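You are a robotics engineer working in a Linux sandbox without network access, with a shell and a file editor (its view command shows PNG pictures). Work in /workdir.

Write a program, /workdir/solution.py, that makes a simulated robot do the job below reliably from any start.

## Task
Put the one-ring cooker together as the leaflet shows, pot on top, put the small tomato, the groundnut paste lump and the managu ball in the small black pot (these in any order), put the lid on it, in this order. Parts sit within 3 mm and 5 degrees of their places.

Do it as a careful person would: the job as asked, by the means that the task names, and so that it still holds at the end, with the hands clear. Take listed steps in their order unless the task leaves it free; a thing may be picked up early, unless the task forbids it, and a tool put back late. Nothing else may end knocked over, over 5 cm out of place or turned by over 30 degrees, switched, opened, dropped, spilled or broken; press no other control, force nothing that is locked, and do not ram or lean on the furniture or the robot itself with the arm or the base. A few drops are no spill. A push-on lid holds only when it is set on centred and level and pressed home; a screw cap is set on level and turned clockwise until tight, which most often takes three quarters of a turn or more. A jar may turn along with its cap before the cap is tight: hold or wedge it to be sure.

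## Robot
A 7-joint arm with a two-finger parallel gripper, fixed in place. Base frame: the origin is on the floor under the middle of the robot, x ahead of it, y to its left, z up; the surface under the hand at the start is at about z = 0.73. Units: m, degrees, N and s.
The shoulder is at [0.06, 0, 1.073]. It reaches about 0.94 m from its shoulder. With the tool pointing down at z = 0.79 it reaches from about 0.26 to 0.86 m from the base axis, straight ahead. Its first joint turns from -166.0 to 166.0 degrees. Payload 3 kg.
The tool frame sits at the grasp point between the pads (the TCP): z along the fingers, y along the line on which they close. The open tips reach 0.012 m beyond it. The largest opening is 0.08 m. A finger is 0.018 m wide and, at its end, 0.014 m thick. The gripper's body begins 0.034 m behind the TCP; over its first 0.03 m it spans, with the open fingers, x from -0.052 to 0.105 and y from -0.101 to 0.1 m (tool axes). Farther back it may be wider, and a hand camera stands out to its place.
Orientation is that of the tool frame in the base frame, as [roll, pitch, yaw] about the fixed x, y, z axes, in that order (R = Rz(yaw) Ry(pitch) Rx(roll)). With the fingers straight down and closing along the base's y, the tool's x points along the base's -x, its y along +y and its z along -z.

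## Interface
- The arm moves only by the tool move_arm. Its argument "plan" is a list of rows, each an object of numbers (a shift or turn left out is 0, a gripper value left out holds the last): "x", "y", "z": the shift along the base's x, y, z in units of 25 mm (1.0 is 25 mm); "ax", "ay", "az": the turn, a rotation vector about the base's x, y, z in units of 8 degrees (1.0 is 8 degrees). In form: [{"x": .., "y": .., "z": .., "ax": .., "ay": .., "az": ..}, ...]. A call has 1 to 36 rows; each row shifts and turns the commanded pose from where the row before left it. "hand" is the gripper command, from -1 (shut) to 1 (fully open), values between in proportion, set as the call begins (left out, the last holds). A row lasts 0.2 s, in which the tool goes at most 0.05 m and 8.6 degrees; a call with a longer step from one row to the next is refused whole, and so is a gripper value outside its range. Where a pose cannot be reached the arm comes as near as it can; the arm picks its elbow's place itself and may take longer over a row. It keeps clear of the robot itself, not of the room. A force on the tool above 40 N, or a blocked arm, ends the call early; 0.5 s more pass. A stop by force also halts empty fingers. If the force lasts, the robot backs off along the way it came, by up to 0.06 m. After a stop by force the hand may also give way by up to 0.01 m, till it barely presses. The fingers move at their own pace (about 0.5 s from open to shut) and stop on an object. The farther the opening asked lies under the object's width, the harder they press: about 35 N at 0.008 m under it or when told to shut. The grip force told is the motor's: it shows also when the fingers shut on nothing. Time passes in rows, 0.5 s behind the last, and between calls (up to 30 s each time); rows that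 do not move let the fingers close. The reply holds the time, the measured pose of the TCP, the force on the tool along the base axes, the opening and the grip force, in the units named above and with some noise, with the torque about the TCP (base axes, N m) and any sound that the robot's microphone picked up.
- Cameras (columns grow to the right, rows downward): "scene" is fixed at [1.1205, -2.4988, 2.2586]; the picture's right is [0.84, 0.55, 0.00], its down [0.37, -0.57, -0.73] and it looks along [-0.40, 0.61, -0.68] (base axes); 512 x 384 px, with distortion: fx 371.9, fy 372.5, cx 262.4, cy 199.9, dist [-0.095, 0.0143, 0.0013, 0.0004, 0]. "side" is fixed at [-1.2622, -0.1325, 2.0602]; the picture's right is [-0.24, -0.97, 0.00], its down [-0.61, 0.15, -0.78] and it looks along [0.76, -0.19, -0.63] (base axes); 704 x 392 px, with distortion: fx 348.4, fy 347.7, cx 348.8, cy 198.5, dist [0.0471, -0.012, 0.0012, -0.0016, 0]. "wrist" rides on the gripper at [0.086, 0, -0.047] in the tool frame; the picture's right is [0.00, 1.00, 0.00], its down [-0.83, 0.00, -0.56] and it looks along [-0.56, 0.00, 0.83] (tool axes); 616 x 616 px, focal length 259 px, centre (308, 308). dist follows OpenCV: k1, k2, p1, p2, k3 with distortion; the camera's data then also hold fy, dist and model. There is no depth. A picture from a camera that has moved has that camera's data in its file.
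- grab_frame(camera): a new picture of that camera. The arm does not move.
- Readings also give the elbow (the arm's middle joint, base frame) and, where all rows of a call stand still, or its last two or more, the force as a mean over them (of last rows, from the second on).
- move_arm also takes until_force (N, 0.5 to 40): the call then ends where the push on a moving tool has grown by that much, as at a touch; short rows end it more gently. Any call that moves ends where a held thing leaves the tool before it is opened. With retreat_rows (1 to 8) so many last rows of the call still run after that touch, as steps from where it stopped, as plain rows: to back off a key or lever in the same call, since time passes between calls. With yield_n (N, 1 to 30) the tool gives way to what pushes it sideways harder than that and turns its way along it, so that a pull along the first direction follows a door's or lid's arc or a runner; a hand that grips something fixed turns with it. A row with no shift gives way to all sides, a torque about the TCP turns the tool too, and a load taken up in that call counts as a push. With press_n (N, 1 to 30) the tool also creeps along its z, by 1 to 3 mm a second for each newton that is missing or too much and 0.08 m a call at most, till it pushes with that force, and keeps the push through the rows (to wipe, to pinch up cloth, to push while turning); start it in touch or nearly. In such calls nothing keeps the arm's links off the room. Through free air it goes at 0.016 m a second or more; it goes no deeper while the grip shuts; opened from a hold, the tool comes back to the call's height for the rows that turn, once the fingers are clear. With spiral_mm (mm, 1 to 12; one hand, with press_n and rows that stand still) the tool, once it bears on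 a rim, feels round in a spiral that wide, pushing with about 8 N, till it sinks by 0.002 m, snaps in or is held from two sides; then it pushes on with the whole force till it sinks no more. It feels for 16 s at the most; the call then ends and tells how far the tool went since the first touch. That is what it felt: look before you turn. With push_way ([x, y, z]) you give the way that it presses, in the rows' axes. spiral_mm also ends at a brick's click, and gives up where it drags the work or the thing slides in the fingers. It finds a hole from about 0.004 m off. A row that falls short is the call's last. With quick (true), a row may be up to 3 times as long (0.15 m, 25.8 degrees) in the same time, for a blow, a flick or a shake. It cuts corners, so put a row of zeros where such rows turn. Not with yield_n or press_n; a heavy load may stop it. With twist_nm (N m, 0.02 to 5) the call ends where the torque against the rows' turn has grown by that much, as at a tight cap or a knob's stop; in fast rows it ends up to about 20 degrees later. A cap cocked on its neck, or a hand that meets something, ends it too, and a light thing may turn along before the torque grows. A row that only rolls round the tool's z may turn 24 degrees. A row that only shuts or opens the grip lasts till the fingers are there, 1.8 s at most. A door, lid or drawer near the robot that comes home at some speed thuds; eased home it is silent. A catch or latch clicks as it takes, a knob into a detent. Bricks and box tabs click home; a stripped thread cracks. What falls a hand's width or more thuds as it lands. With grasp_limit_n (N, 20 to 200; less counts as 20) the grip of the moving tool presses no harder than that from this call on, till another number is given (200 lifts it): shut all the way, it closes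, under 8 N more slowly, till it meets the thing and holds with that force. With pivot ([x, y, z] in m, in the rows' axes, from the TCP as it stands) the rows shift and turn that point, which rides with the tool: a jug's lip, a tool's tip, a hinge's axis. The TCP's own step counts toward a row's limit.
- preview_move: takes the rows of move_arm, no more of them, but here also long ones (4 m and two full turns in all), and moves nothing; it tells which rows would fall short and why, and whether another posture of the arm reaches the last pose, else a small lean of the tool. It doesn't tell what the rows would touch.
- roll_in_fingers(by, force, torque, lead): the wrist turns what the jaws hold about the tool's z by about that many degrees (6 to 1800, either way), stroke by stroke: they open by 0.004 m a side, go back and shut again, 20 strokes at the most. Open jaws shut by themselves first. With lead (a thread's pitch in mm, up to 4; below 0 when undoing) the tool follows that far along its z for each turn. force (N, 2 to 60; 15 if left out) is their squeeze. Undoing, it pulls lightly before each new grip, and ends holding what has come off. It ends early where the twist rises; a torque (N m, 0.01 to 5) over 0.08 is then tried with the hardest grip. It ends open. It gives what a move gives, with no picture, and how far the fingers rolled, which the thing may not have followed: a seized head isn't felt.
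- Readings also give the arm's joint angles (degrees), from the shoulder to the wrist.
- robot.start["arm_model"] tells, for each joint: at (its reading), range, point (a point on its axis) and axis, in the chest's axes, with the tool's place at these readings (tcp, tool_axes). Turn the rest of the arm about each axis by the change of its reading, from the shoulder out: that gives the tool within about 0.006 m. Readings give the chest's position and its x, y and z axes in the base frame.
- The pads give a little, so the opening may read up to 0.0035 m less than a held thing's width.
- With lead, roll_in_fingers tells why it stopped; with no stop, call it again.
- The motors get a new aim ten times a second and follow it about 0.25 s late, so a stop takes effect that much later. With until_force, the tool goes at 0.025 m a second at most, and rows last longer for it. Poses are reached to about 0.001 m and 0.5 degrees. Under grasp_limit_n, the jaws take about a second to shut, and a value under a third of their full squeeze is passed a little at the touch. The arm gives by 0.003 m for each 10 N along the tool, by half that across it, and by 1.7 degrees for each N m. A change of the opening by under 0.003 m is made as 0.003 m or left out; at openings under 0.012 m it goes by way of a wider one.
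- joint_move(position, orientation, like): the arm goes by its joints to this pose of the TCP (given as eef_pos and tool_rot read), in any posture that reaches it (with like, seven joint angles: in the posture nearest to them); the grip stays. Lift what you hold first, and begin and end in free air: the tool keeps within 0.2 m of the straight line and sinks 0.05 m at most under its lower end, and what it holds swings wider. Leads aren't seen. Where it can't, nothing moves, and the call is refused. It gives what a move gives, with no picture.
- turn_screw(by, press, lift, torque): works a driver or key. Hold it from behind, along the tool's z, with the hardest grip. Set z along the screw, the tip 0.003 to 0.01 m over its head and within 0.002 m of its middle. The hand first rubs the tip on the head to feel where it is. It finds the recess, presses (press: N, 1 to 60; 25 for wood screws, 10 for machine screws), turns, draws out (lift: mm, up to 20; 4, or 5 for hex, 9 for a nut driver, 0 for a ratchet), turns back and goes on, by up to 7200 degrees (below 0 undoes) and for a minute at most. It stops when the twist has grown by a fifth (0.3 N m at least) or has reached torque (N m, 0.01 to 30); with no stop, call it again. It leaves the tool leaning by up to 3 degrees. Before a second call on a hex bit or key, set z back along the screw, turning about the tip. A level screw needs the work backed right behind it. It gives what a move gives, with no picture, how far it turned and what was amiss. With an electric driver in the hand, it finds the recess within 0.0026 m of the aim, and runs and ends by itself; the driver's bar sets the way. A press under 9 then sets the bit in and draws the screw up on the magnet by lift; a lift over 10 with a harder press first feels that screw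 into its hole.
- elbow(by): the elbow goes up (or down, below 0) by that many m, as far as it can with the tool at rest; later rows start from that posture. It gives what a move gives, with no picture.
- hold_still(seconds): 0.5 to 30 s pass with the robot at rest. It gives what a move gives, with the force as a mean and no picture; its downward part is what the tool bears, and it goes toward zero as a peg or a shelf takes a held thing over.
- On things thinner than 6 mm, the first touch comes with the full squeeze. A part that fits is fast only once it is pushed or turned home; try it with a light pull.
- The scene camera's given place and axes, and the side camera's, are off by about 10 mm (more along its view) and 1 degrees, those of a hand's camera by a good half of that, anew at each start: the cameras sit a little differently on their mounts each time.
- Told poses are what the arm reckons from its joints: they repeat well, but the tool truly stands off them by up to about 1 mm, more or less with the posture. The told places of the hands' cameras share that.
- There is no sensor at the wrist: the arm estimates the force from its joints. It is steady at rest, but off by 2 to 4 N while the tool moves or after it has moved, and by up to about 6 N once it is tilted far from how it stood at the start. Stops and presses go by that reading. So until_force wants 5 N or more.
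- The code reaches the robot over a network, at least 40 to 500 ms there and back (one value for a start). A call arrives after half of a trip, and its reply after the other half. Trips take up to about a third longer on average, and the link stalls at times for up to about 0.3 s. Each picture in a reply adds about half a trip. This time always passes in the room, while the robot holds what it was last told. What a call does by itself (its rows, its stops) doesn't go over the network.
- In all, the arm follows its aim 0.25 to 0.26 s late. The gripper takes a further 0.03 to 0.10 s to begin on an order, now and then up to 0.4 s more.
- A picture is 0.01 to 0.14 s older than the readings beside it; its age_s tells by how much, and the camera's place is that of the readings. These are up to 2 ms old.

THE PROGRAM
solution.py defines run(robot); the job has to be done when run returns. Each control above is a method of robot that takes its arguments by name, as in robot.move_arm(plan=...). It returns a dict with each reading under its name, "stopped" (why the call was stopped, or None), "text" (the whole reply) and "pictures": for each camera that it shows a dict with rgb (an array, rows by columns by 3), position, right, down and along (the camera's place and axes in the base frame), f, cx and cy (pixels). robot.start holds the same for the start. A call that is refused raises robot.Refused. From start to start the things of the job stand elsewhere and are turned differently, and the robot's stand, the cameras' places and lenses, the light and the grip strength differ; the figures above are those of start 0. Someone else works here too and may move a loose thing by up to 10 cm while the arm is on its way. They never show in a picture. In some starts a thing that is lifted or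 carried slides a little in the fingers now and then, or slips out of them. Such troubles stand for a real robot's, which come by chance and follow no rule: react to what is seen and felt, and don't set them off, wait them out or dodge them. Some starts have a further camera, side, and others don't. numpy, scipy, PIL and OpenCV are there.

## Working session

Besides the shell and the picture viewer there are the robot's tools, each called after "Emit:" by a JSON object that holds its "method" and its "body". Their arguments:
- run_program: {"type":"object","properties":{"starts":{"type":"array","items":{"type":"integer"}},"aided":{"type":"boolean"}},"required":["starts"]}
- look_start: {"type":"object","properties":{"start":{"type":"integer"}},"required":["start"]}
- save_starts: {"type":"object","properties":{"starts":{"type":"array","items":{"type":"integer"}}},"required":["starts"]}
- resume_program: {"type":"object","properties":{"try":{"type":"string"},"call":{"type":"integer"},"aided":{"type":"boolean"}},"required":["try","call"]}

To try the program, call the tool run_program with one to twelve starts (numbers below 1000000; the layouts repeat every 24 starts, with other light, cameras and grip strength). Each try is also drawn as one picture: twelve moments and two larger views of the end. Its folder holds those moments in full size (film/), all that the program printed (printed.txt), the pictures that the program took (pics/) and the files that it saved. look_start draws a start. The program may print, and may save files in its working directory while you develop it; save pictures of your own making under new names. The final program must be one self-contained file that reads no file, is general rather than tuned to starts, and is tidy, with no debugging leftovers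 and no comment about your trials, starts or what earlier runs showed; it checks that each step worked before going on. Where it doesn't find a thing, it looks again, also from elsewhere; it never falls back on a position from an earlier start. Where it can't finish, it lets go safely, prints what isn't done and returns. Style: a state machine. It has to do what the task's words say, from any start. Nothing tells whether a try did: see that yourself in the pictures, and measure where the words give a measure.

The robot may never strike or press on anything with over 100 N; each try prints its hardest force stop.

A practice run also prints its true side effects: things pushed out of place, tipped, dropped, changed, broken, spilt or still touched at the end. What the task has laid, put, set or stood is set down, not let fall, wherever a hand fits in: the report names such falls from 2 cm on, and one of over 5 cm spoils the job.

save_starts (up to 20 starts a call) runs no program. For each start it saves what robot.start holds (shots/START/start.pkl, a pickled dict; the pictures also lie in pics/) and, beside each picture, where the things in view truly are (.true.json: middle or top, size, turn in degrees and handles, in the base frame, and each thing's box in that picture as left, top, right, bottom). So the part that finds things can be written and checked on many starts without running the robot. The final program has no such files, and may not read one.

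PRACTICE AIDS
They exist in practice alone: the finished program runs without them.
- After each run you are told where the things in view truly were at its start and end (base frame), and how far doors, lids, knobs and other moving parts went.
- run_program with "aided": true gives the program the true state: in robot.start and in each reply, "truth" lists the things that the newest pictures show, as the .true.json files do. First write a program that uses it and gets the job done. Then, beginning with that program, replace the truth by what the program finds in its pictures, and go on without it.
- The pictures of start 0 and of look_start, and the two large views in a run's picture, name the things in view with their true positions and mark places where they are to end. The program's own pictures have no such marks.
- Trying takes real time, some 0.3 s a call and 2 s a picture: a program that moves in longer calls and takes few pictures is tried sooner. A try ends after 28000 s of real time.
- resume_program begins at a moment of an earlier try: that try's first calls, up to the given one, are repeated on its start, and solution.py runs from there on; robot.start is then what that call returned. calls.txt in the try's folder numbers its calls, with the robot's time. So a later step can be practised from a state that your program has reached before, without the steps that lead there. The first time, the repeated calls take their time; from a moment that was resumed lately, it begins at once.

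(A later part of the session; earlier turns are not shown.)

```bash
cd /workdir; ls; wc -l src/*.py; cat src/f_job.py
```

```text
dev
mont.py
pics
runs
shots
show.py
solution.py
src
src_v4
src_v5
src_v6
src_v7
src_v8
start0
v
  128 src/a_geometry.py
  141 src/b_models.py
  348 src/c_vision.py
  347 src/d_plan.py
   97 src/e_arm.py
  596 src/f_job.py
 1657 total

# ------------------------------------------------------------------ the job

class State(Enum):
    FIND_COOKER = auto()
    SURVEY = auto()
    CHOOSE = auto()
    SEARCH = auto()
    APPROACH = auto()
    INSPECT = auto()
    NUDGE = auto()
    GRASP = auto()
    CARRY = auto()
    LINE_UP = auto()
    SET_DOWN = auto()
    TURN_OVER = auto()
    VERIFY = auto()
    RECOVER = auto()
    LOSS = auto()
    FINISH = auto()
    END = auto()


HIGH = TABLE + 0.39
HOVER = 0.05
BARE = ('table', 'leaf')
TIGHT = 5.0
JAW_STEP = 0.00094
VISITS = {State.FIND_COOKER: 2, State.SEARCH: 8, State.APPROACH: 16, State.NUDGE: 4, State.CARRY: 12, State.VERIFY: 5}


class Job:
    """The state machine. Each state is a method of the same name that returns the next state."""

    def __init__(self, robot):
        self.arm, self.lens = Arm(robot), Lens()
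        self.ways = ways_to_hold()
        self.poses, self.clutter = {}, None
        self.done, self.visits = [], Counter()
        self.kind = None    # the thing being worked on
        self.way = None     # how it is to be held
        self.grip = None    # its pose in the tool frame while it is held
        self.origin = None  # the hand's pose where it was taken
        self.goal = None    # the hand's pose where it is to be let go
        self.failed = []    # poses of the hand that the arm did not get to

    def run(self):
        state = State.FIND_COOKER
        while state is not State.END:
            self.visits[state, self.kind] += 1
            if self.visits[state, self.kind] > VISITS.get(state, np.inf):
                state = State.FINISH
            try:
                state = getattr(self, state.name.lower())()
            except self.arm.robot.Refused as refusal:
                print(f'Refused: {refusal}')
                state = State.END if state is State.FINISH else State.FINISH
        missing = [kind.name for kind in JOB if kind not in self.done]
        print('Not in place: ' + ', '.join(missing) if missing else 'The cooker is built, the pot is filled and covered.')

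    # -------------------------------------------------------------- states

    def find_cooker(self):
        self.arm.go(self.arm.tool.raised(max(0, HIGH - self.arm.tool.p[2])), hand=1.0)
        views = []
        for heading in (np.clip(azimuth(self.arm.tool.p), -60, 60), 0, -45, -80, 45, 80):
            if not self.arm.go(hand_pose(polar(heading, 0.45, HIGH), heading)):
                break
            views.append(self.arm.picture(self.lens))
            self.lens.table = table_colour(views)
            if self.lens.table is None:
                continue
            for likeness, pose in spot(views[-1:], COOKER, polar(heading, 0.6, TABLE), 0.5, TABLE, BARE):
                facing_away = level(pose.p, azimuth(pose.p) + wrap(pose.yaw - azimuth(pose.p), 90))
                poses = fit(views[-1:], {COOKER: facing_away}, {COOKER: Leeway((0.02, 0.02, 0.01), (1e-3, 1e-3, 5))}, 0.015)
                if likeness > 0.25 and agreement(views[-1:], COOKER, poses)[0] > 0.75:
                    self.poses = {COOKER: level([*poses[COOKER].p[:2], TABLE], poses[COOKER].yaw)}
                    return State.SURVEY
        return State.FIND_COOKER

    def survey(self):
        """Looks over the table, calibrates the camera on the cooker and finds everything else."""
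        views = self.overview()
        cooker = self.poses[COOKER].p
        for spin in (100, -80):
            if self.arm.go(looking_at(cooker + DECK * UP, 0.25, azimuth(cooker) + spin)):
                views.append(self.arm.picture(self.lens))
        if len(views) < 5:
            return State.FINISH
        self.lens.table = table_colour(views)
        self.poses = fit(views, self.poses, {COOKER: resting(COOKER)}, 0.015, calibrate=True)
        if agreement(views, COOKER, self.poses)[0] < 0.7:
            self.lens.mount = Pose(np.zeros(3))
            return State.FIND_COOKER
        self.lens.calibrated = True
        for view in views:
            view.mask_hand()
        for kind in JOB:
            self.locate(views[:6], kind, self.workplace(), 0.55, anywhere=False)
        rigid = {kind: resting(kind) for kind in self.poses if kind not in FOODS}
        self.poses = fit(views, self.poses, rigid, 0.002, calibrate=True)
        self.clutter = Clutter(self.workplace())
        for view in views:
            self.clutter.carve(view, self.poses)
        self.clutter.forget(self.poses)
        self.clutter.lean_leaflet(self.poses[COOKER])
        return State.CHOOSE

    def choose(self):
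        self.kind, self.failed = next((kind for kind in JOB if kind not in self.done), None), []
        if self.kind is None:
            return State.FINISH
        return State.APPROACH if self.kind in self.poses else State.SEARCH

    def search(self):
        """Looks for the thing round the place where it was last, in the pot, and then all over the table."""
        last = self.poses.pop(self.kind, None)
        if last is not None:
            ground = np.array([*last.p[:2], TABLE + 0.03])
            if self.locate_either_side(self.look_round(ground, 0.33, 3), ground, 0.25):
                return State.APPROACH
        if self.kind in FOODS and POT in self.done and self.locate(self.look_into_pot(), self.kind, self.poses[POT].p, 0.06):
            return State.APPROACH
        self.arm.go(self.arm.tool.raised(max(0, HIGH - self.arm.tool.p[2])))
        return State.APPROACH if self.locate_either_side(self.overview(), self.workplace(), 0.6) else State.SEARCH

    def approach(self):
        """Comes down over the thing in two steps, and looks each time whether it is still there."""
        if self.kind in FOODS and in_pot(self.poses[self.kind], self.poses[POT]):
            return State.VERIFY
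        self.way = self.plan()
        if (self.way is None or self.way.drag is not None) and not self.visits[State.INSPECT, self.kind]:
            return State.INSPECT
        if self.way is None:
            return State.SEARCH
        for height in (0.10, 0.04):
            before = self.poses[self.kind]
            above = (before @ self.way.hand).raised(height)
            if not self.travel(above, hand=grip_command(self.way.opening)):
                self.failed.append(above)
                return State.RECOVER
            if not self.track([self.look()], self.kind):
                return State.SEARCH
            if gap(before.p, self.poses[self.kind].p) > 0.005 or before.angle_to(self.poses[self.kind]) > 6:
                return State.APPROACH
        if not self.has_room(self.poses[self.kind] @ self.way.hand):
            self.failed.append(above)
            return State.APPROACH
        return State.GRASP if self.way.drag is None else State.NUDGE

    def inspect(self):
        """Looks at a tight corner from the left and the right, to learn better what room there is."""
        point = self.poses[self.kind].p
        radius = min(gap(point, SHOULDER), 0.76)
        for side in (1, -1):
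            heading = azimuth(point) + side * np.degrees(0.2 / radius)
            if self.travel(hand_pose(polar(heading, radius, HIGH - 0.06), heading - 80 * side)):
                self.look()
        return State.APPROACH

    def nudge(self):
        """Draws a thing out of a tight corner with the shut fingertips on its top."""
        pose = self.poses[self.kind]
        hand = pose @ self.way.hand
        if not self.touch_down(hand, 0.01):
            self.failed.append(hand)
            return State.RECOVER
        start = self.arm.tool
        self.arm.drag(self.way.drag, 7)
        self.poses[self.kind] = pose.moved((self.arm.tool.p - start.p) * [1, 1, 0])
        self.arm.go(self.arm.tool.raised(0.05), pace=0.015)
        return State.APPROACH

    def grasp(self):
        hand = self.poses[self.kind] @ self.way.hand
        if not (self.straddle(hand) and (self.take_gently(hand) if self.kind in FOODS else self.take_firmly())):
            self.failed.append(hand)
            self.arm.set_opening(self.way.opening)
            return State.RECOVER
        self.grip, self.origin = self.way.grip, hand
        return State.CARRY

    def carry(self):
        if not self.arm.go(self.arm.tool.raised(0.02), pace=0.005):
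            return State.RECOVER
        cost, landing = self.best_landing(self.grip.inverse(), self.terrain(self.kind), self.arm.tool)
        if cost == np.inf:
            return State.FINISH
        if not (self.travel(landing.raised(HOVER), pace=0.025) and self.has_room(landing)):
            self.failed.append(landing)
            return State.RECOVER
        self.goal = landing
        return State.TURN_OVER if self.kind in UPTURNED else State.LINE_UP

    def line_up(self):
        """Measures the held thing and its place by sight, until the one is over the other."""
        kind = self.kind
        for _ in range(3):
            view = self.look()
            if not self.still_held(view):
                return State.LOSS
            if kind in FOODS:
                self.measure([view], (COOKER, POT))
                self.goal = self.best_landing(self.grip.inverse(), self.terrain(kind), self.arm.tool)[1]
            else:
                self.measure([view], SEATS[kind].parents)
                self.goal = seat(kind, self.poses, (view.tool @ self.grip).yaw) @ self.grip.inverse()
            if self.goal and self.arm.near(self.goal.raised(HOVER), 0.005, 2):
                break
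            if not (self.goal and self.travel(self.goal.raised(HOVER), pace=0.01)):
                return State.RECOVER
        return State.SET_DOWN

    def set_down(self):
        """Lowers the held thing until it is in its place, and lets go."""
        if not (self.lower_food() if self.kind in FOODS else self.lower_part()):
            return State.RECOVER
        self.poses[self.kind], self.grip = self.arm.tool @ self.grip, None
        self.arm.set_opening(max(self.arm.opening + 0.007, release_opening(self.kind)))
        self.arm.go(self.arm.tool.raised(0.03), pace=0.005)
        self.arm.go(self.arm.tool.raised(0.06))
        return State.VERIFY

    def turn_over(self):
        """Puts an upturned disc down; on its rim it is rolled past upright, so that it topples the right way up."""
        if not self.touch_down(self.goal, 0.012):
            self.failed.append(self.goal)
            return State.RECOVER
        disc, ahead = self.arm.tool @ self.grip, across(self.arm.tool.R[:, 0], UP)
        if disc.tilt > 45:
            self.arm.drag((0.016 + 0.0285 * disc.R[2, 2]) * ahead, 15)
        self.poses[self.kind], self.grip = disc, None
        self.arm.set_opening(release_opening(self.kind))
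        self.arm.go(self.arm.tool.raised(0.08), pace=0.01)
        return State.SEARCH

    def verify(self):
        """Measures where the thing has come to rest; what is not in its place is taken again."""
        kind = self.kind
        if kind in FOODS:
            views = self.look_into_pot()
            self.measure(views, (COOKER, POT))
            for each in [other for other in FOODS if other in self.done] + [kind]:
                inside = self.locate(views, each, self.poses[POT].p, 0.06) and in_pot(self.poses[each], self.poses[POT])
            if not inside:
                return State.SEARCH
            if not self.seated(POT, 0.0028):
                self.done.remove(POT)
        else:
            views = self.look_round(self.poses[kind].p + kind.height / 2 * UP, 0.13 + kind.radius, 2)
            self.measure(views, SEATS[kind].parents)
            self.poses[kind] = level([*self.poses[kind].p[:2], seat(kind, self.poses, 0).p[2]], self.poses[kind].yaw)
            if not self.track(views, kind):
                return State.SEARCH
            if not self.seated(kind, 0.0018 if self.visits[State.VERIFY, kind] < 3 else 0.0027):
                return State.APPROACH
        self.done.append(kind)
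        return State.CHOOSE

    def recover(self):
        """After a move that failed: backs off, and finds out whether the thing is still in the hand."""
        self.arm.go(self.arm.tool.raised(0.04), pace=0.015)
        if self.grip is None:
            return State.APPROACH
        if not self.still_held(self.look()):
            return State.LOSS
        if self.visits[State.SET_DOWN, self.kind]:
            self.track(self.look_round(self.poses[COOKER].p + DECK * UP, 0.33, 2, pitches=(0,)), COOKER)
        return State.CARRY

    def loss(self):
        """The thing has slipped out of the hand, and is sought from there."""
        self.grip, self.failed = None, []
        self.arm.set_opening(0.08)
        return State.SEARCH

    def finish(self):
        """Puts back what is still held and takes the hand clear."""
        if self.grip is not None:
            if self.travel(self.origin.raised(0.02), pace=0.025):
                self.arm.go(self.origin.raised(-0.002), pace=0.001, until_force=5)
            else:
                self.arm.go(self.arm.tool.raised(TABLE - self.arm.tool.p[2]), pace=0.002, until_force=5)
            self.grip = None
            self.arm.set_opening(release_opening(self.kind))
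        self.arm.go(self.arm.tool.raised(max(0, HIGH - 0.07 - self.arm.tool.p[2])))
        heading = azimuth(self.arm.tool.p)
        self.arm.go(hand_pose(polar(heading, 0.45, HIGH), heading + 45))
        return State.END

    # -------------------------------------------------------------- looking

    def workplace(self):
        return self.poses[COOKER]([-0.1, 0, 0])

    def overview(self):
        """Pictures of the table from the robot's side and from above its far part."""
        heading, radius = azimuth(self.poses[COOKER].p), gap(self.poses[COOKER].p, SHOULDER)
        near = [hand_pose(polar(heading + off, 0.45, HIGH), heading + off) for off in (-33, 0, 33)]
        far = [hand_pose(polar(heading + off, min(radius + 0.04, 0.82), HIGH - 0.06), heading + off + 180, 30)
               for off in (23, 0, -23)]
        return [self.arm.picture(self.lens) for pose in near + far if self.arm.go(pose)]

    def look(self):
        """Takes a picture, and notes from it what is free and whether anything has been moved."""
        view = self.arm.picture(self.lens)
        if self.grip is not None:
            self.poses[self.kind] = self.arm.tool @ self.grip
        for kind in [kind for kind in self.poses if kind is not self.kind and kind not in self.done]:
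            share, tried = agreement([view], kind, self.poses)
            if tried > 50 and share < 0.2:
                self.locate([view], kind, self.poses[kind].p, 0.13, anywhere=False)
        self.clutter.carve(view, self.poses)
        return view

    def look_round(self, point, distance, count, pitches=(0, 15, 30)):
< truncated lines 341-351 >
...      now = course(self.arm.tool)[3]
            rated = [(cost + 0.005 * abs(spin - now), spin, pose) for spin, pose, cost in options
                     if cost < np.inf and all(abs(spin - other) > 70 for other in spins)]
            if rated:
                _, spin, pose = min(rated, key=lambda option: option[0])
                spins.append(spin)
                if self.travel(pose):
                    views.append(self.look())
        return views or [self.look()]

    def look_into_pot(self):
        return self.look_round(self.poses[POT].p + 0.03 * UP, 0.26, 1, pitches=(30, 22))

    def rests(self, kind, anywhere):
        """What the thing may lie on: (height, colours round it, the thing that bounds the place)."""
        rests = [(TABLE + BOARD, ('white', 'table'), None)] if kind in FOODS else []
        if kind not in FOODS or anywhere:
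            rests.append((TABLE, BARE, None))
        if anywhere:
            rests.append((TABLE + DECK, ('brown', 'red', 'black', 'table'), COOKER))
            if kind in FOODS and POT in self.poses:
                rests.append((self.poses[POT].p[2] + POT_FLOOR, tuple(set(PAINTS) - {kind.marks[0][0]}), POT))
            if kind in SEATS and all(parent in self.poses for parent in SEATS[kind].parents):
                rests.append((seat(kind, self.poses, 0).p[2], ('brown', 'red', 'black', 'table'), COOKER))
        return rests

    def sightings(self, views, kind, near, within, anywhere):
        """Where the thing shows within a distance of a point: [(share of its outline, pose)], the likeliest first."""
        found = []
        for height, ground, holder in self.rests(kind, anywhere) if views else []:
            for likeness, pose in spot(views, kind, near, within, height, ground):
                if likeness < (0.2 if holder is POT else 0.3 if kind in FOODS else 0.1):
                    continue
                if holder and gap(pose.p, self.poses[holder].p) > holder.radius:
                    continue
                for leeway, trust in [(resting(kind), 1)] + [(askew(kind), 0.8)] * (anywhere and len(views) > 1):
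                    poses = fit(views, self.poses | {kind: pose}, {kind: leeway}, 0.006)
                    share = agreement(views, kind, poses)[0]
                    if kind in (CROWN, CAP) and has_bore(views, kind, poses[kind]):
                        continue
                    if kind in (CAP, UPTURNED_CAP) and shows_spigot(views, kind, poses[kind]) != (kind in UPTURNED):
                        continue
                    if share > enough(kind) or holder is POT:  # in the black pot the colour alone tells
                        found.append((share * trust * np.sqrt(likeness), share, poses[kind]))
        return [option[1:] for option in sorted(found, key=lambda option: -option[0])]

    def locate(self, views, kind, near, within, anywhere=True, better_than=0):
        """Finds the thing within a distance of a point. True if it was found."""
        for share, pose in self.sightings(views, kind, near, within, anywhere):
            if share > better_than:
                self.shift(kind, pose)
                if self.clutter:
                    self.clutter.forget({kind: self.poses[kind]})
                return True
        return False

    def locate_either_side(self, views, near, within):
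        """Finds the thing being worked on, whichever way up it lies. True if it was found."""
        sides = [kind for kind in (self.kind, OTHER_SIDE.get(self.kind)) if kind]
        for kind in sorted(sides, key=lambda side: side in UPTURNED):
            if self.locate(views, kind, near, within):
                self.kind = kind
                return True
        return False

    def shift(self, kind, pose):
        """Notes a thing's new pose; what stands on the cooker goes with it."""
        if kind is COOKER:
            pose = level(pose.p, self.poses[COOKER].yaw + wrap(pose.yaw - self.poses[COOKER].yaw, 90))
            for part in self.done:
                self.poses[part] = pose @ self.poses[COOKER].inverse() @ self.poses[part]
        self.poses[kind] = pose

    def track(self, views, kind):
        """Measures a thing that should be about where it was, or else looks close by. True if it was seen."""
        guesses = [(self.poses[kind], resting(kind), 0.006, 0), (self.poses[kind], askew(kind), 0.006, 0.08)]
        share, pose = best_fit(views, self.poses, kind, guesses[:len(views)])
        share *= paint_share(views, kind, pose) > 0.2
        if share < 0.75 and self.locate(views, kind, self.poses[kind].p, 0.13, len(views) > 1, better_than=share + 0.1):
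            return True
        if share > enough(kind):
            self.shift(kind, pose)
        return share > enough(kind)

    def measure(self, views, kinds):
        """Makes the poses of things that stand still more exact, as far as they show."""
        for kind in kinds:
            leeway = Leeway((0.001, 0.001, 1e-5), (1e-3, 1e-3, 1) if kind.period else NO_TURN)
            poses = fit(views, self.poses, {kind: leeway}, 0.003)
            share, tried = agreement(views, kind, poses)
            if share > enough(kind) and tried > 30:
                old, new = self.poses[kind], poses[kind]
                trust = 0.25 if kind is COOKER and self.done else 1  # only its ring is sharp, and that gets covered
                self.shift(kind, level(old.p + trust * (new.p - old.p), old.yaw + trust * wrap(new.yaw - old.yaw)))

    def seated(self, kind, tolerance):
        pose = self.poses[kind]
        place = seat(kind, self.poses, pose.yaw)
        twist = abs(wrap(pose.yaw - place.yaw)) if kind.period else 0
        return gap(pose.p, place.p) < tolerance and abs(pose.p[2] - place.p[2]) < 0.0025 and max(pose.tilt, twist) < 3.5

    def still_held(self, view):
        """Whether the thing is in the hand; if so, its pose there is measured."""
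        kind = self.kind
        if kind not in FOODS and self.arm.opening < 0.5 * HELD_WIDTH[kind]:
            return False
        give = {POT: (2, 0.5, 4), **dict.fromkeys(FOODS, NO_TURN)}.get(kind, (0.3, 0.5, 1))
        steady = Leeway((0.0012, 0.0008, 0.001), give, view.tool)
        slid = Leeway((0.004, 0.001, 0.005), NO_TURN if kind in FOODS else (give[0], 6, 5), view.tool)
        trials = ((0, steady, 0.002, 0), (0, slid, 0.006 + 0.08 * kind.radius, 0.12), (0.01, slid, 0.004, 0.14))
        guesses = [(view.tool @ level([0, 0, out], twist) @ self.grip, *trial)
                   for twist in ((0, -4, 4) if kind is POT else (0,)) for out, *trial in trials]
        share, pose = best_fit([view], self.poses, kind, guesses)
        if kind in FOODS and min(share, 2.5 * paint_share([view], kind, pose)) < 0.5 and self.arm.steady_squeeze() < 0.3:
            return False
        if share > enough(kind) - 0.15:
            self.poses[kind] = by_its_teeth(view, pose) if kind is CROWN else pose
            self.grip = view.tool.inverse() @ self.poses[kind]
        return True

    # -------------------------------------------------------------- planning and moving

    def terrain(self, without=None):
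        return Terrain(self.clutter, {kind: pose for kind, pose in self.poses.items() if kind is not without})

    def shunned(self, tool):
        """A cost for poses like those that the arm did not get to."""
        return 4 * sum(gap(tool.p, other.p) < 0.03 and tool.angle_to(other) < 20 for other in self.failed)

    def best_landing(self, hand, terrain, start):
        spin = course(start)[3]
        rated = [(cost + self.shunned(tool) + 0.004 * abs(course(tool)[3] - spin), tool)
                 for cost, tool in landings(self.kind, hand, self.poses, terrain) if cost < np.inf]
        return min(rated, key=lambda option: option[0], default=(np.inf, None))

    def rated_ways(self, ways, pose, terrain):
        """The ways to bring the hand to a thing with their costs, the best first."""
        tools = [pose @ way.hand for way in ways]
        costs = [way.cost + terrain.cost(tool, way.opening) + self.shunned(tool) for way, tool in zip(ways, tools)]
        return sorted(zip(costs, ways), key=lambda option: option[0])

    def plan(self):
        """The way to hold the thing that leaves most room, both where it lies and where it is to go."""
        terrain, pose = self.terrain(self.kind), self.poses[self.kind]
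        rated = self.rated_ways(self.ways[self.kind], pose, terrain)
        if rated[0][0] > TIGHT and self.kind in (*OTHER_SIDE, LID) and pose.p[2] < TABLE + 0.005:
            way = self.plan_drag(rated[0][0], terrain)
            if way is not None:
                return way
        lowest, best = np.inf, None
        for cost, way in rated[:120 if self.kind in SEATS else 1]:
            if cost >= lowest:
                break
            cost += self.best_landing(way.grip.inverse(), terrain, pose @ way.hand)[0]
            if cost < lowest:
                lowest, best = cost, way
        return best

    def plan_drag(self, present, terrain):
        """A way to draw the thing over free table to where a grasp costs less than at present, or None."""
        kind, pose, middle = self.kind, self.poses[self.kind], self.workplace()
        goals, shares = [], np.linspace(0.2, 1, 5)
        for length, heading in product((0.03, 0.06, 0.09), range(0, 360, 30)):
            drag = length * unit(heading)
            free = all(terrain.shortfall(pose(kind.points) + share * drag)[0] < 0 for share in shares)
            if free and gap(pose.p + drag, middle) < gap(pose.p, middle) + 0.02:
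                goals.append((self.rated_ways(self.ways[kind][1::6], pose.moved(drag), terrain)[0][0] + 15 * length, drag))
        ways = self.rated_ways([*presses(kind)], pose, terrain)[:40]
        options = [(after + max(cost, *(terrain.cost((pose @ way.hand).moved(share * drag), 0) for share in shares)), way, drag)
                   for after, drag in sorted(goals, key=lambda goal: goal[0])[:5] for cost, way in ways]
        cost, way, drag = min(options, key=lambda option: option[0], default=(np.inf, None, None))
        return Grasp(way.hand, 0, cost, drag=drag) if cost < present else None

    def has_room(self, target):
        """Whether the arm, with its elbow as it stands, will keep clear of things at a pose."""
        points = arm_points(target, [swivel(self.arm.tool, self.arm.elbow)])
        return self.terrain(self.kind).shortfall(points)[0] < 0.004

    def load(self):
        """Points under the fingers and what they hold, in the tool frame."""
        held = [] if self.grip is None else [self.grip(underside(self.kind))]
        return np.vstack([finger_points(0.03), finger_points(0.08), *held])

    def travel(self, target, pace=0.04, **options):
        """Goes to a pose: up, across over everything on the way, and down."""
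        start, load = self.arm.tool, self.load()
        if gap(start.p, target.p) < 0.006 and start.angle_to(target) < 7:
            return self.arm.go(target, pace=min(pace, 0.02), **options)
        terrain = self.terrain(None if self.grip is None else self.kind)
        height = max(pose.p[2] + terrain.shortfall(np.vstack([arm_points(pose, range(-60, 61, 30)), pose(load)]))[-1]
                     for pose in between(start, target, np.linspace(0, 1, 40)))
        stops = [pose.raised(max(0, height - pose.p[2])) for pose in (start, target)]
        if not self.arm.go(*stops, pace=pace, **options):
            return False
        self.arm.raise_elbow()
        return height <= target.p[2] or self.arm.go(target, pace=pace)

    def touch_down(self, hand, slack):
        """Lowers the hand till it bears on something. True if that is at most `slack` above the pose."""
        above = hand.raised(0.012)
        if not (self.arm.go(above, pace=0.005, until_force=12) and self.arm.settle(above)):
            return False
        self.arm.go(self.arm.tool.raised(-0.02), pace=0.001, until_force=5)
        return self.arm.stopped and self.arm.tool.p[2] - hand.p[2] < slack

    def straddle(self, hand):
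        """Lowers the open fingers to either side of a thing. True if they got there."""
        return self.arm.go(hand.raised(0.033), hand, pace=0.004, until_force=8) and self.arm.settle(hand)

    def take_firmly(self):
        self.arm.shut(20 if self.kind in UPTURNED else 100)  # a disc has to swivel between the pads as it is turned over
        return abs(self.arm.opening - HELD_WIDTH[self.kind]) < 0.003

    def take_gently(self, hand):
        """Narrows the jaws on a food by their smallest step, each time from a wider opening, until they lift it.

        Jaws that are held up on their way bite too hard, and then the food is let go at once.
        Once they touch a firm food, they are set above it and slid down over it instead.
        """
        arm, above = self.arm, hand.raised(0.015)
        widest, needed, most = FOOD_HOLD[self.kind]
        needed *= 0.85 if self.visits[State.GRASP, self.kind] > 1 else 1
        arm.set_opening(widest)
        width, squeeze = arm.opening, 0
        for _ in range(14):
            sliding = self.kind is not PASTE and squeeze > 0.4
            arm.set_opening(width + 6 * JAW_STEP)
            if sliding:
                arm.go(above, pace=0.01)
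            arm.set_opening(width - JAW_STEP)
            if arm.squeeze > most or arm.opening < width - 2.9 * JAW_STEP:
                return False
            width = max(arm.opening, width - 2 * JAW_STEP)
            if sliding and arm.settle(above):
                arm.go(hand, pace=0.001, until_force=8)
            if arm.tool.p[2] > hand.p[2] + 0.004:
                return False
            squeeze = arm.steady_squeeze()
            if squeeze > 0.7 * needed:
                arm.go(hand.raised(0.008), pace=0.002)
                if arm.steady_squeeze() > needed:
                    return True
                arm.go(hand, pace=0.002, until_force=8)
        return False

    def lower_part(self):
        """True if the part has come to bear at the height of its seat."""
        slack = 0.0035 if self.visits[State.SET_DOWN, self.kind] < 3 else 0.008
        if self.kind is CAP:  # the fingertips meet the crown just before the cap is home
            slack += 0.002
        return self.touch_down(self.goal, slack) and self.arm.opening > 0.5 * HELD_WIDTH[self.kind]

    def lower_food(self):
        """True if the hand has gone about as deep into the pot as it can."""
        if self.arm.go(self.goal.raised(0.012), pace=0.004, until_force=7):
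            self.arm.go(self.goal.raised(-0.0025), pace=0.0015, until_force=5)
        return self.arm.tool.p[2] - self.goal.p[2] < 0.012


def enough(kind):
    """The share of a thing's outline that has to be seen for it to count as found."""
    return 0.6 if kind in (*OTHER_SIDE, LID) else 0.45


def underside(kind):
    return np.vstack([kind.points, lattice((-1, 1), (-1, 1), 0, 0.25) * kind.radius * 0.7])


def run(robot):
    Job(robot).run()
```

```bash
cd /workdir; sed -n 338,354p src/f_job.py; cat src/e_arm.py; cat dev/harness.py; cat dev/build.py
```

```text
        return self.look_round(self.poses[POT].p + 0.03 * UP, 0.26, 1, pitches=(30, 22))

    def rests(self, kind, anywhere):
        """What the thing may lie on: (height, colours round it, the thing that bounds the place)."""
        rests = [(TABLE + BOARD, ('white', 'table'), None)] if kind in FOODS else []
        if kind not in FOODS or anywhere:
            rests.append((TABLE, BARE, None))
        if anywhere:
            rests.append((TABLE + DECK, ('brown', 'red', 'black', 'table'), COOKER))
            if kind in FOODS and POT in self.poses:
                rests.append((self.poses[POT].p[2] + POT_FLOOR, tuple(set(PAINTS) - {kind.marks[0][0]}), POT))
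            if kind in SEATS and all(parent in self.poses for parent in SEATS[kind].parents):
                rests.append((seat(kind, self.poses, 0).p[2], ('brown', 'red', 'black', 'table'), COOKER))
        return rests

    def sightings(self, views, kind, near, within, anywhere):
        """Where the thing shows within a distance of a point: [(share of its outline, pose)], the likeliest first."""

# ------------------------------------------------------------------ the arm

class Arm:
    """Moves the robot between poses and keeps its last readings."""

    def __init__(self, robot):
        self.robot, self.bias, self.misfits = robot, np.zeros(3), []
        self.note(robot.start)
        camera = camera_pose(robot.start['pictures']['wrist'])
        self.mount = Pose(CAMERA, self.tool.R.T @ camera.R)
        self.align(camera)

    def note(self, reply):
        self.told = Pose(np.array(reply['eef_pos']), Rotation.from_euler('xyz', reply['tool_rot'], degrees=True).as_matrix())
        self.tool, self.elbow = Pose(self.told.p + self.bias, self.told.R), np.array(reply['elbow'])
        self.opening, self.squeeze = reply['opening'], reply['finger_force']
        self.stopped = bool(reply['stopped']) or 'leant on' in reply['text']

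    def align(self, camera):
        """Fits the camera's place on the hand and the bias of the arm's readings to how the two have disagreed."""
        self.misfits.append(np.c_[self.told.R, np.eye(3, 2), camera.p - self.told(CAMERA)])
        rows, misfit = np.hsplit(np.vstack(self.misfits), [5])
        offsets = np.linalg.solve(rows.T @ rows + 0.03 * np.eye(5), rows.T @ misfit)[:, 0]
        self.mount.p, self.bias = CAMERA + offsets[:3], np.r_[offsets[3:], 0]

    def follow(self, path, **options):
        """Runs through the poses, one to a row, and comes to rest. False if it was stopped."""
        rows = []
        for before, after in zip([self.tool, *path], path):
            rotation = Rotation.from_matrix(after.R @ before.R.T).as_rotvec(degrees=True)
            values = [*(after.p - before.p) / 0.025, *rotation / 8]
            rows.append(dict(zip(('x', 'y', 'z', 'ax', 'ay', 'az'), map(float, values))))
        rows += [{}, {}]
        for first in range(0, len(rows), 36):
            self.note(self.robot.move_arm(plan=rows[first:first + 36], **options))
            if self.stopped:
                return False
        return True

    def go(self, *targets, pace=0.04, **options):
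        """Goes through the targets, at most `pace` metres to a row. True if it arrived."""
        path = []
        for start, end in zip([self.tool, *targets], targets):
            a, b = course(start), course(end)
            length = np.linalg.norm((b - a)[:3] * [np.radians(max(a[1], b[1])), 1, 1])
            turning = abs(b[3] - a[3]) + np.linalg.norm((b - a)[4:])
            steps = np.ones(int(max(length / pace, turning / 7.5)) + 1)
            if len(steps) > 1 and pace > 0.005:
                steps = np.r_[0.5, steps[1:], 0.5]
            path += between(start, end, np.cumsum(steps) / steps.sum())
        return self.follow(path, **options) and self.near(targets[-1], 0.004, 2.5)

    def near(self, target, distance, angle):
        return np.linalg.norm(self.tool.p - target.p) < distance and self.tool.angle_to(target) < angle

    def settle(self, target):
        """Takes out what is left of the way to a pose; the joints stick, so whole corrections overshoot."""
        for _ in range(4):
            if self.near(target, 0.0007, 0.6) or not self.near(target, 0.01, 5):
                break
            if not self.follow(between(self.tool, target, [0.7])):
                return False
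        return self.near(target, 0.002, 1.5)

    def raise_elbow(self):
        """Brings the elbow back to the top of its circle, for which the moves are planned."""
        if abs(swivel(self.tool, self.elbow)) > 12:
            self.note(self.robot.elbow(by=0.2))

    def set_opening(self, width):
        self.note(self.robot.move_arm(plan=[{}] * 3, hand=grip_command(width)))

    def shut(self, force):
        self.note(self.robot.move_arm(plan=[{}] * 8, hand=-1.0, grasp_limit_n=force))

    def drag(self, shift, force):
        """Moves sideways while bearing down with a force."""
        press = {'press_n': force, 'push_way': [0, 0, -1]}
        if self.follow([self.tool] * 2, **press):
            self.go(self.tool.moved(shift), pace=0.0025, until_force=20, **press)

    def steady_squeeze(self):
        """The grip force as a mean of several readings."""
        return np.mean([self.squeeze, *(self.robot.hold_still(seconds=0.5)['finger_force'] for _ in range(3))])

    def picture(self, lens):
        picture = self.robot.grab_frame(camera='wrist')['pictures']['wrist']
        if not lens.calibrated:
            self.align(camera_pose(picture))
        self.tool = camera_pose(picture) @ self.mount.inverse()
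        return View(picture, self.tool, self.opening, lens)


def grip_command(width):
    return float(np.clip(width / 0.04 - 1, -1, 1))



# ================================================================== development harness
import sys, pickle, time, traceback
_NAMES={'one-ring cooker':COOKER,'burner crown':CROWN,'little burner cap':CAP,'square pan support':SUPPORT,'small black pot':POT,'steel pot lid':LID,'small tomato':TOMATO,'groundnut paste lump':PASTE,'managu ball':MANAGU}
class _Spy:
    def __init__(s,robot):
        s.r=robot; s.start=robot.start; s.Refused=robot.Refused; s.n=0; s.rec=[]; s.truth={}; s.keep(robot.start,'start',{})
    def keep(s,r,name,kw):
        d={k:v for k,v in r.items() if k not in('pictures','arm_model')}
        d['pictures']={c:{k:v for k,v in p.items() if k!='rgb'} for c,p in (r.get('pictures') or {}).items()}
        s.rec.append((name,d))
        s.fresh=set()
        for t in (r.get('truth') or []) if d['pictures'] else []:
            if t['name'] in _NAMES and 'centre' in t: s.truth[_NAMES[t['name']]]=t; s.fresh.add(_NAMES[t['name']])
    def __getattr__(s,name):
        def call(**kw):
            r=getattr(s.r,name)(**kw); s.n+=1; s.keep(r,name,kw)
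            if name=='grab_frame': print(f'  #{s.n} PIC')
            else:
                t=Pose(np.array(r['eef_pos']),Rotation.from_euler('xyz',r['tool_rot'],degrees=True).as_matrix()); c=course(t)
                print(f"  #{s.n} {r['time_s']}s n{len(kw.get('plan',[]))}",{k:round(v,3) for k,v in kw.items() if k!='plan' and np.isscalar(v)} or '',r['eef_pos'],f"s{c[3]-c[0]:.0f} p{c[4]:.1f} r{c[5]:.1f} w{r['opening']} g{r['finger_force']} F{r['force']}",('STOP '+r['stopped'][:70]) if r['stopped'] else '', ' '.join('STOP '+l for l in r['text'].split('\n') if 'leant' in l or 'sound' in l or 'thud' in l), f"el{swivel(t,np.array(r['elbow'])):.0f}" if name=='elbow' or abs(swivel(t,np.array(r['elbow'])))>25 else '', r.get('sound') or r.get('sounds') or '')
            return r
        return call
def _p(p): return f"{np.round(p.p,4).tolist()} y{p.yaw:.1f} t{p.tilt:.1f}"
def _err(job,k):
    t=job.arm.robot.truth.get(k)
    if t is None or k not in job.poses or k not in job.arm.robot.fresh: return ''
    p=job.poses[k]; c=p([-0.002 if k is COOKER else 0,0,k.height/2 if k is not COOKER else 0.039])
    return f"err{np.round((c-t['centre'])*1000,1).tolist()} dy{wrap(p.yaw-t['yaw'],k.period or 15):.1f} tt{t['tilt']}"
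def _ag(v,k,j): return '%.2f/%d'%agreement(v,k,j.poses)+' c%.2f'%paint_share(v,k,j.poses[k])
def _wrap(name,after):
    f=getattr(Job,name)
    def g(self,*a,**kw):
        t=time.process_time(); r=f(self,*a,**kw); after(self,a,r,time.process_time()-t); return r
    setattr(Job,name,g)
def _state(name):
    def after(j,a,r,t):
        print(f"== {name} {j.kind.name if j.kind else ''} -> {r.name} cpu{t:.1f}")
        if name=='survey':
            pickle.dump((j.lens.mount.p,j.lens.mount.R,j.lens.table,j.arm.bias,{k.name:(p.p,p.R) for k,p in j.poses.items()},np.packbits(j.clutter.filled),j.clutter.seen,j.workplace()),open('survey.pkl','wb'))
            print('bias',np.round(j.arm.bias*1000,2),np.round((j.arm.mount.p-CAMERA)*1000,2))
            print('mount',np.round(j.lens.mount.p*1000,2),np.round(Rotation.from_matrix(j.lens.mount.R).as_rotvec(degrees=True),2))
            j.arm.robot.fresh=set(j.arm.robot.truth)
            for k,p in j.poses.items(): print('   ',k.name,_p(p),_err(j,k))
    _wrap(name,after)
for _s in State:
    if _s is not State.END: _state(_s.name.lower())
_wrap('track',lambda j,a,r,t:print('   track',a[1].name,r,_p(j.poses[a[1]]),_ag(a[0],a[1],j),_err(j,a[1])))
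_wrap('locate',lambda j,a,r,t:print('   locate',a[1].name,r,*((_p(j.poses[a[1]]),_ag(a[0],a[1],j),_err(j,a[1])) if r else ())))
_wrap('measure',lambda j,a,r,t:[print('   measure',k.name,_p(j.poses[k]),_ag(a[0],k,j),_err(j,k)) for k in a[1]])
_wrap('still_held',lambda j,a,r,t:print('   held',r,_p(j.poses[j.kind]),'slid',np.round((j.grip.p-j.way.grip.p)*1000,1),_ag([a[0]],j.kind,j),_err(j,j.kind)))
_wrap('seated',lambda j,a,r,t:print('   seated',a[0].name,r,np.round((j.poses[a[0]].p-seat(a[0],j.poses,0).p)*1000,1),_p(j.poses[a[0]])))
_wrap('plan',lambda j,a,r,t:print('   plan',r and (np.round(course(j.poses[j.kind]@r.hand),3).tolist(),round(float(j.terrain(j.kind).cost(j.poses[j.kind]@r.hand,r.opening)),2),r.drag),f'cpu{t:.1f}'))
def run(robot):
    out=sys.stdout; sys.stdout=open('log.txt','w',buffering=1); spy=_Spy(robot); job=Job(spy)
    try: job.run()
    except Exception: traceback.print_exc(file=sys.stdout); print('CRASH',file=out)
    pickle.dump(spy.rec,open('rec.pkl','wb')); sys.stdout=out
    print('done',len(job.done),'calls',spy.n,{f'{s.name}:{k.name if k else ""}':n for (s,k),n in job.visits.items() if n>1 and s in VISITS or s in(State.SEARCH,State.RECOVER,State.NUDGE)})
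import sys,glob
src=''.join(open(f).read() for f in sorted(glob.glob('/workdir/src/?_*.py')))
open('/workdir/dev/sol.py','w').write(src)
open('/workdir/solution.py','w').write(src+('' if 'final' in sys.argv else open('/workdir/dev/harness.py').read()))
```

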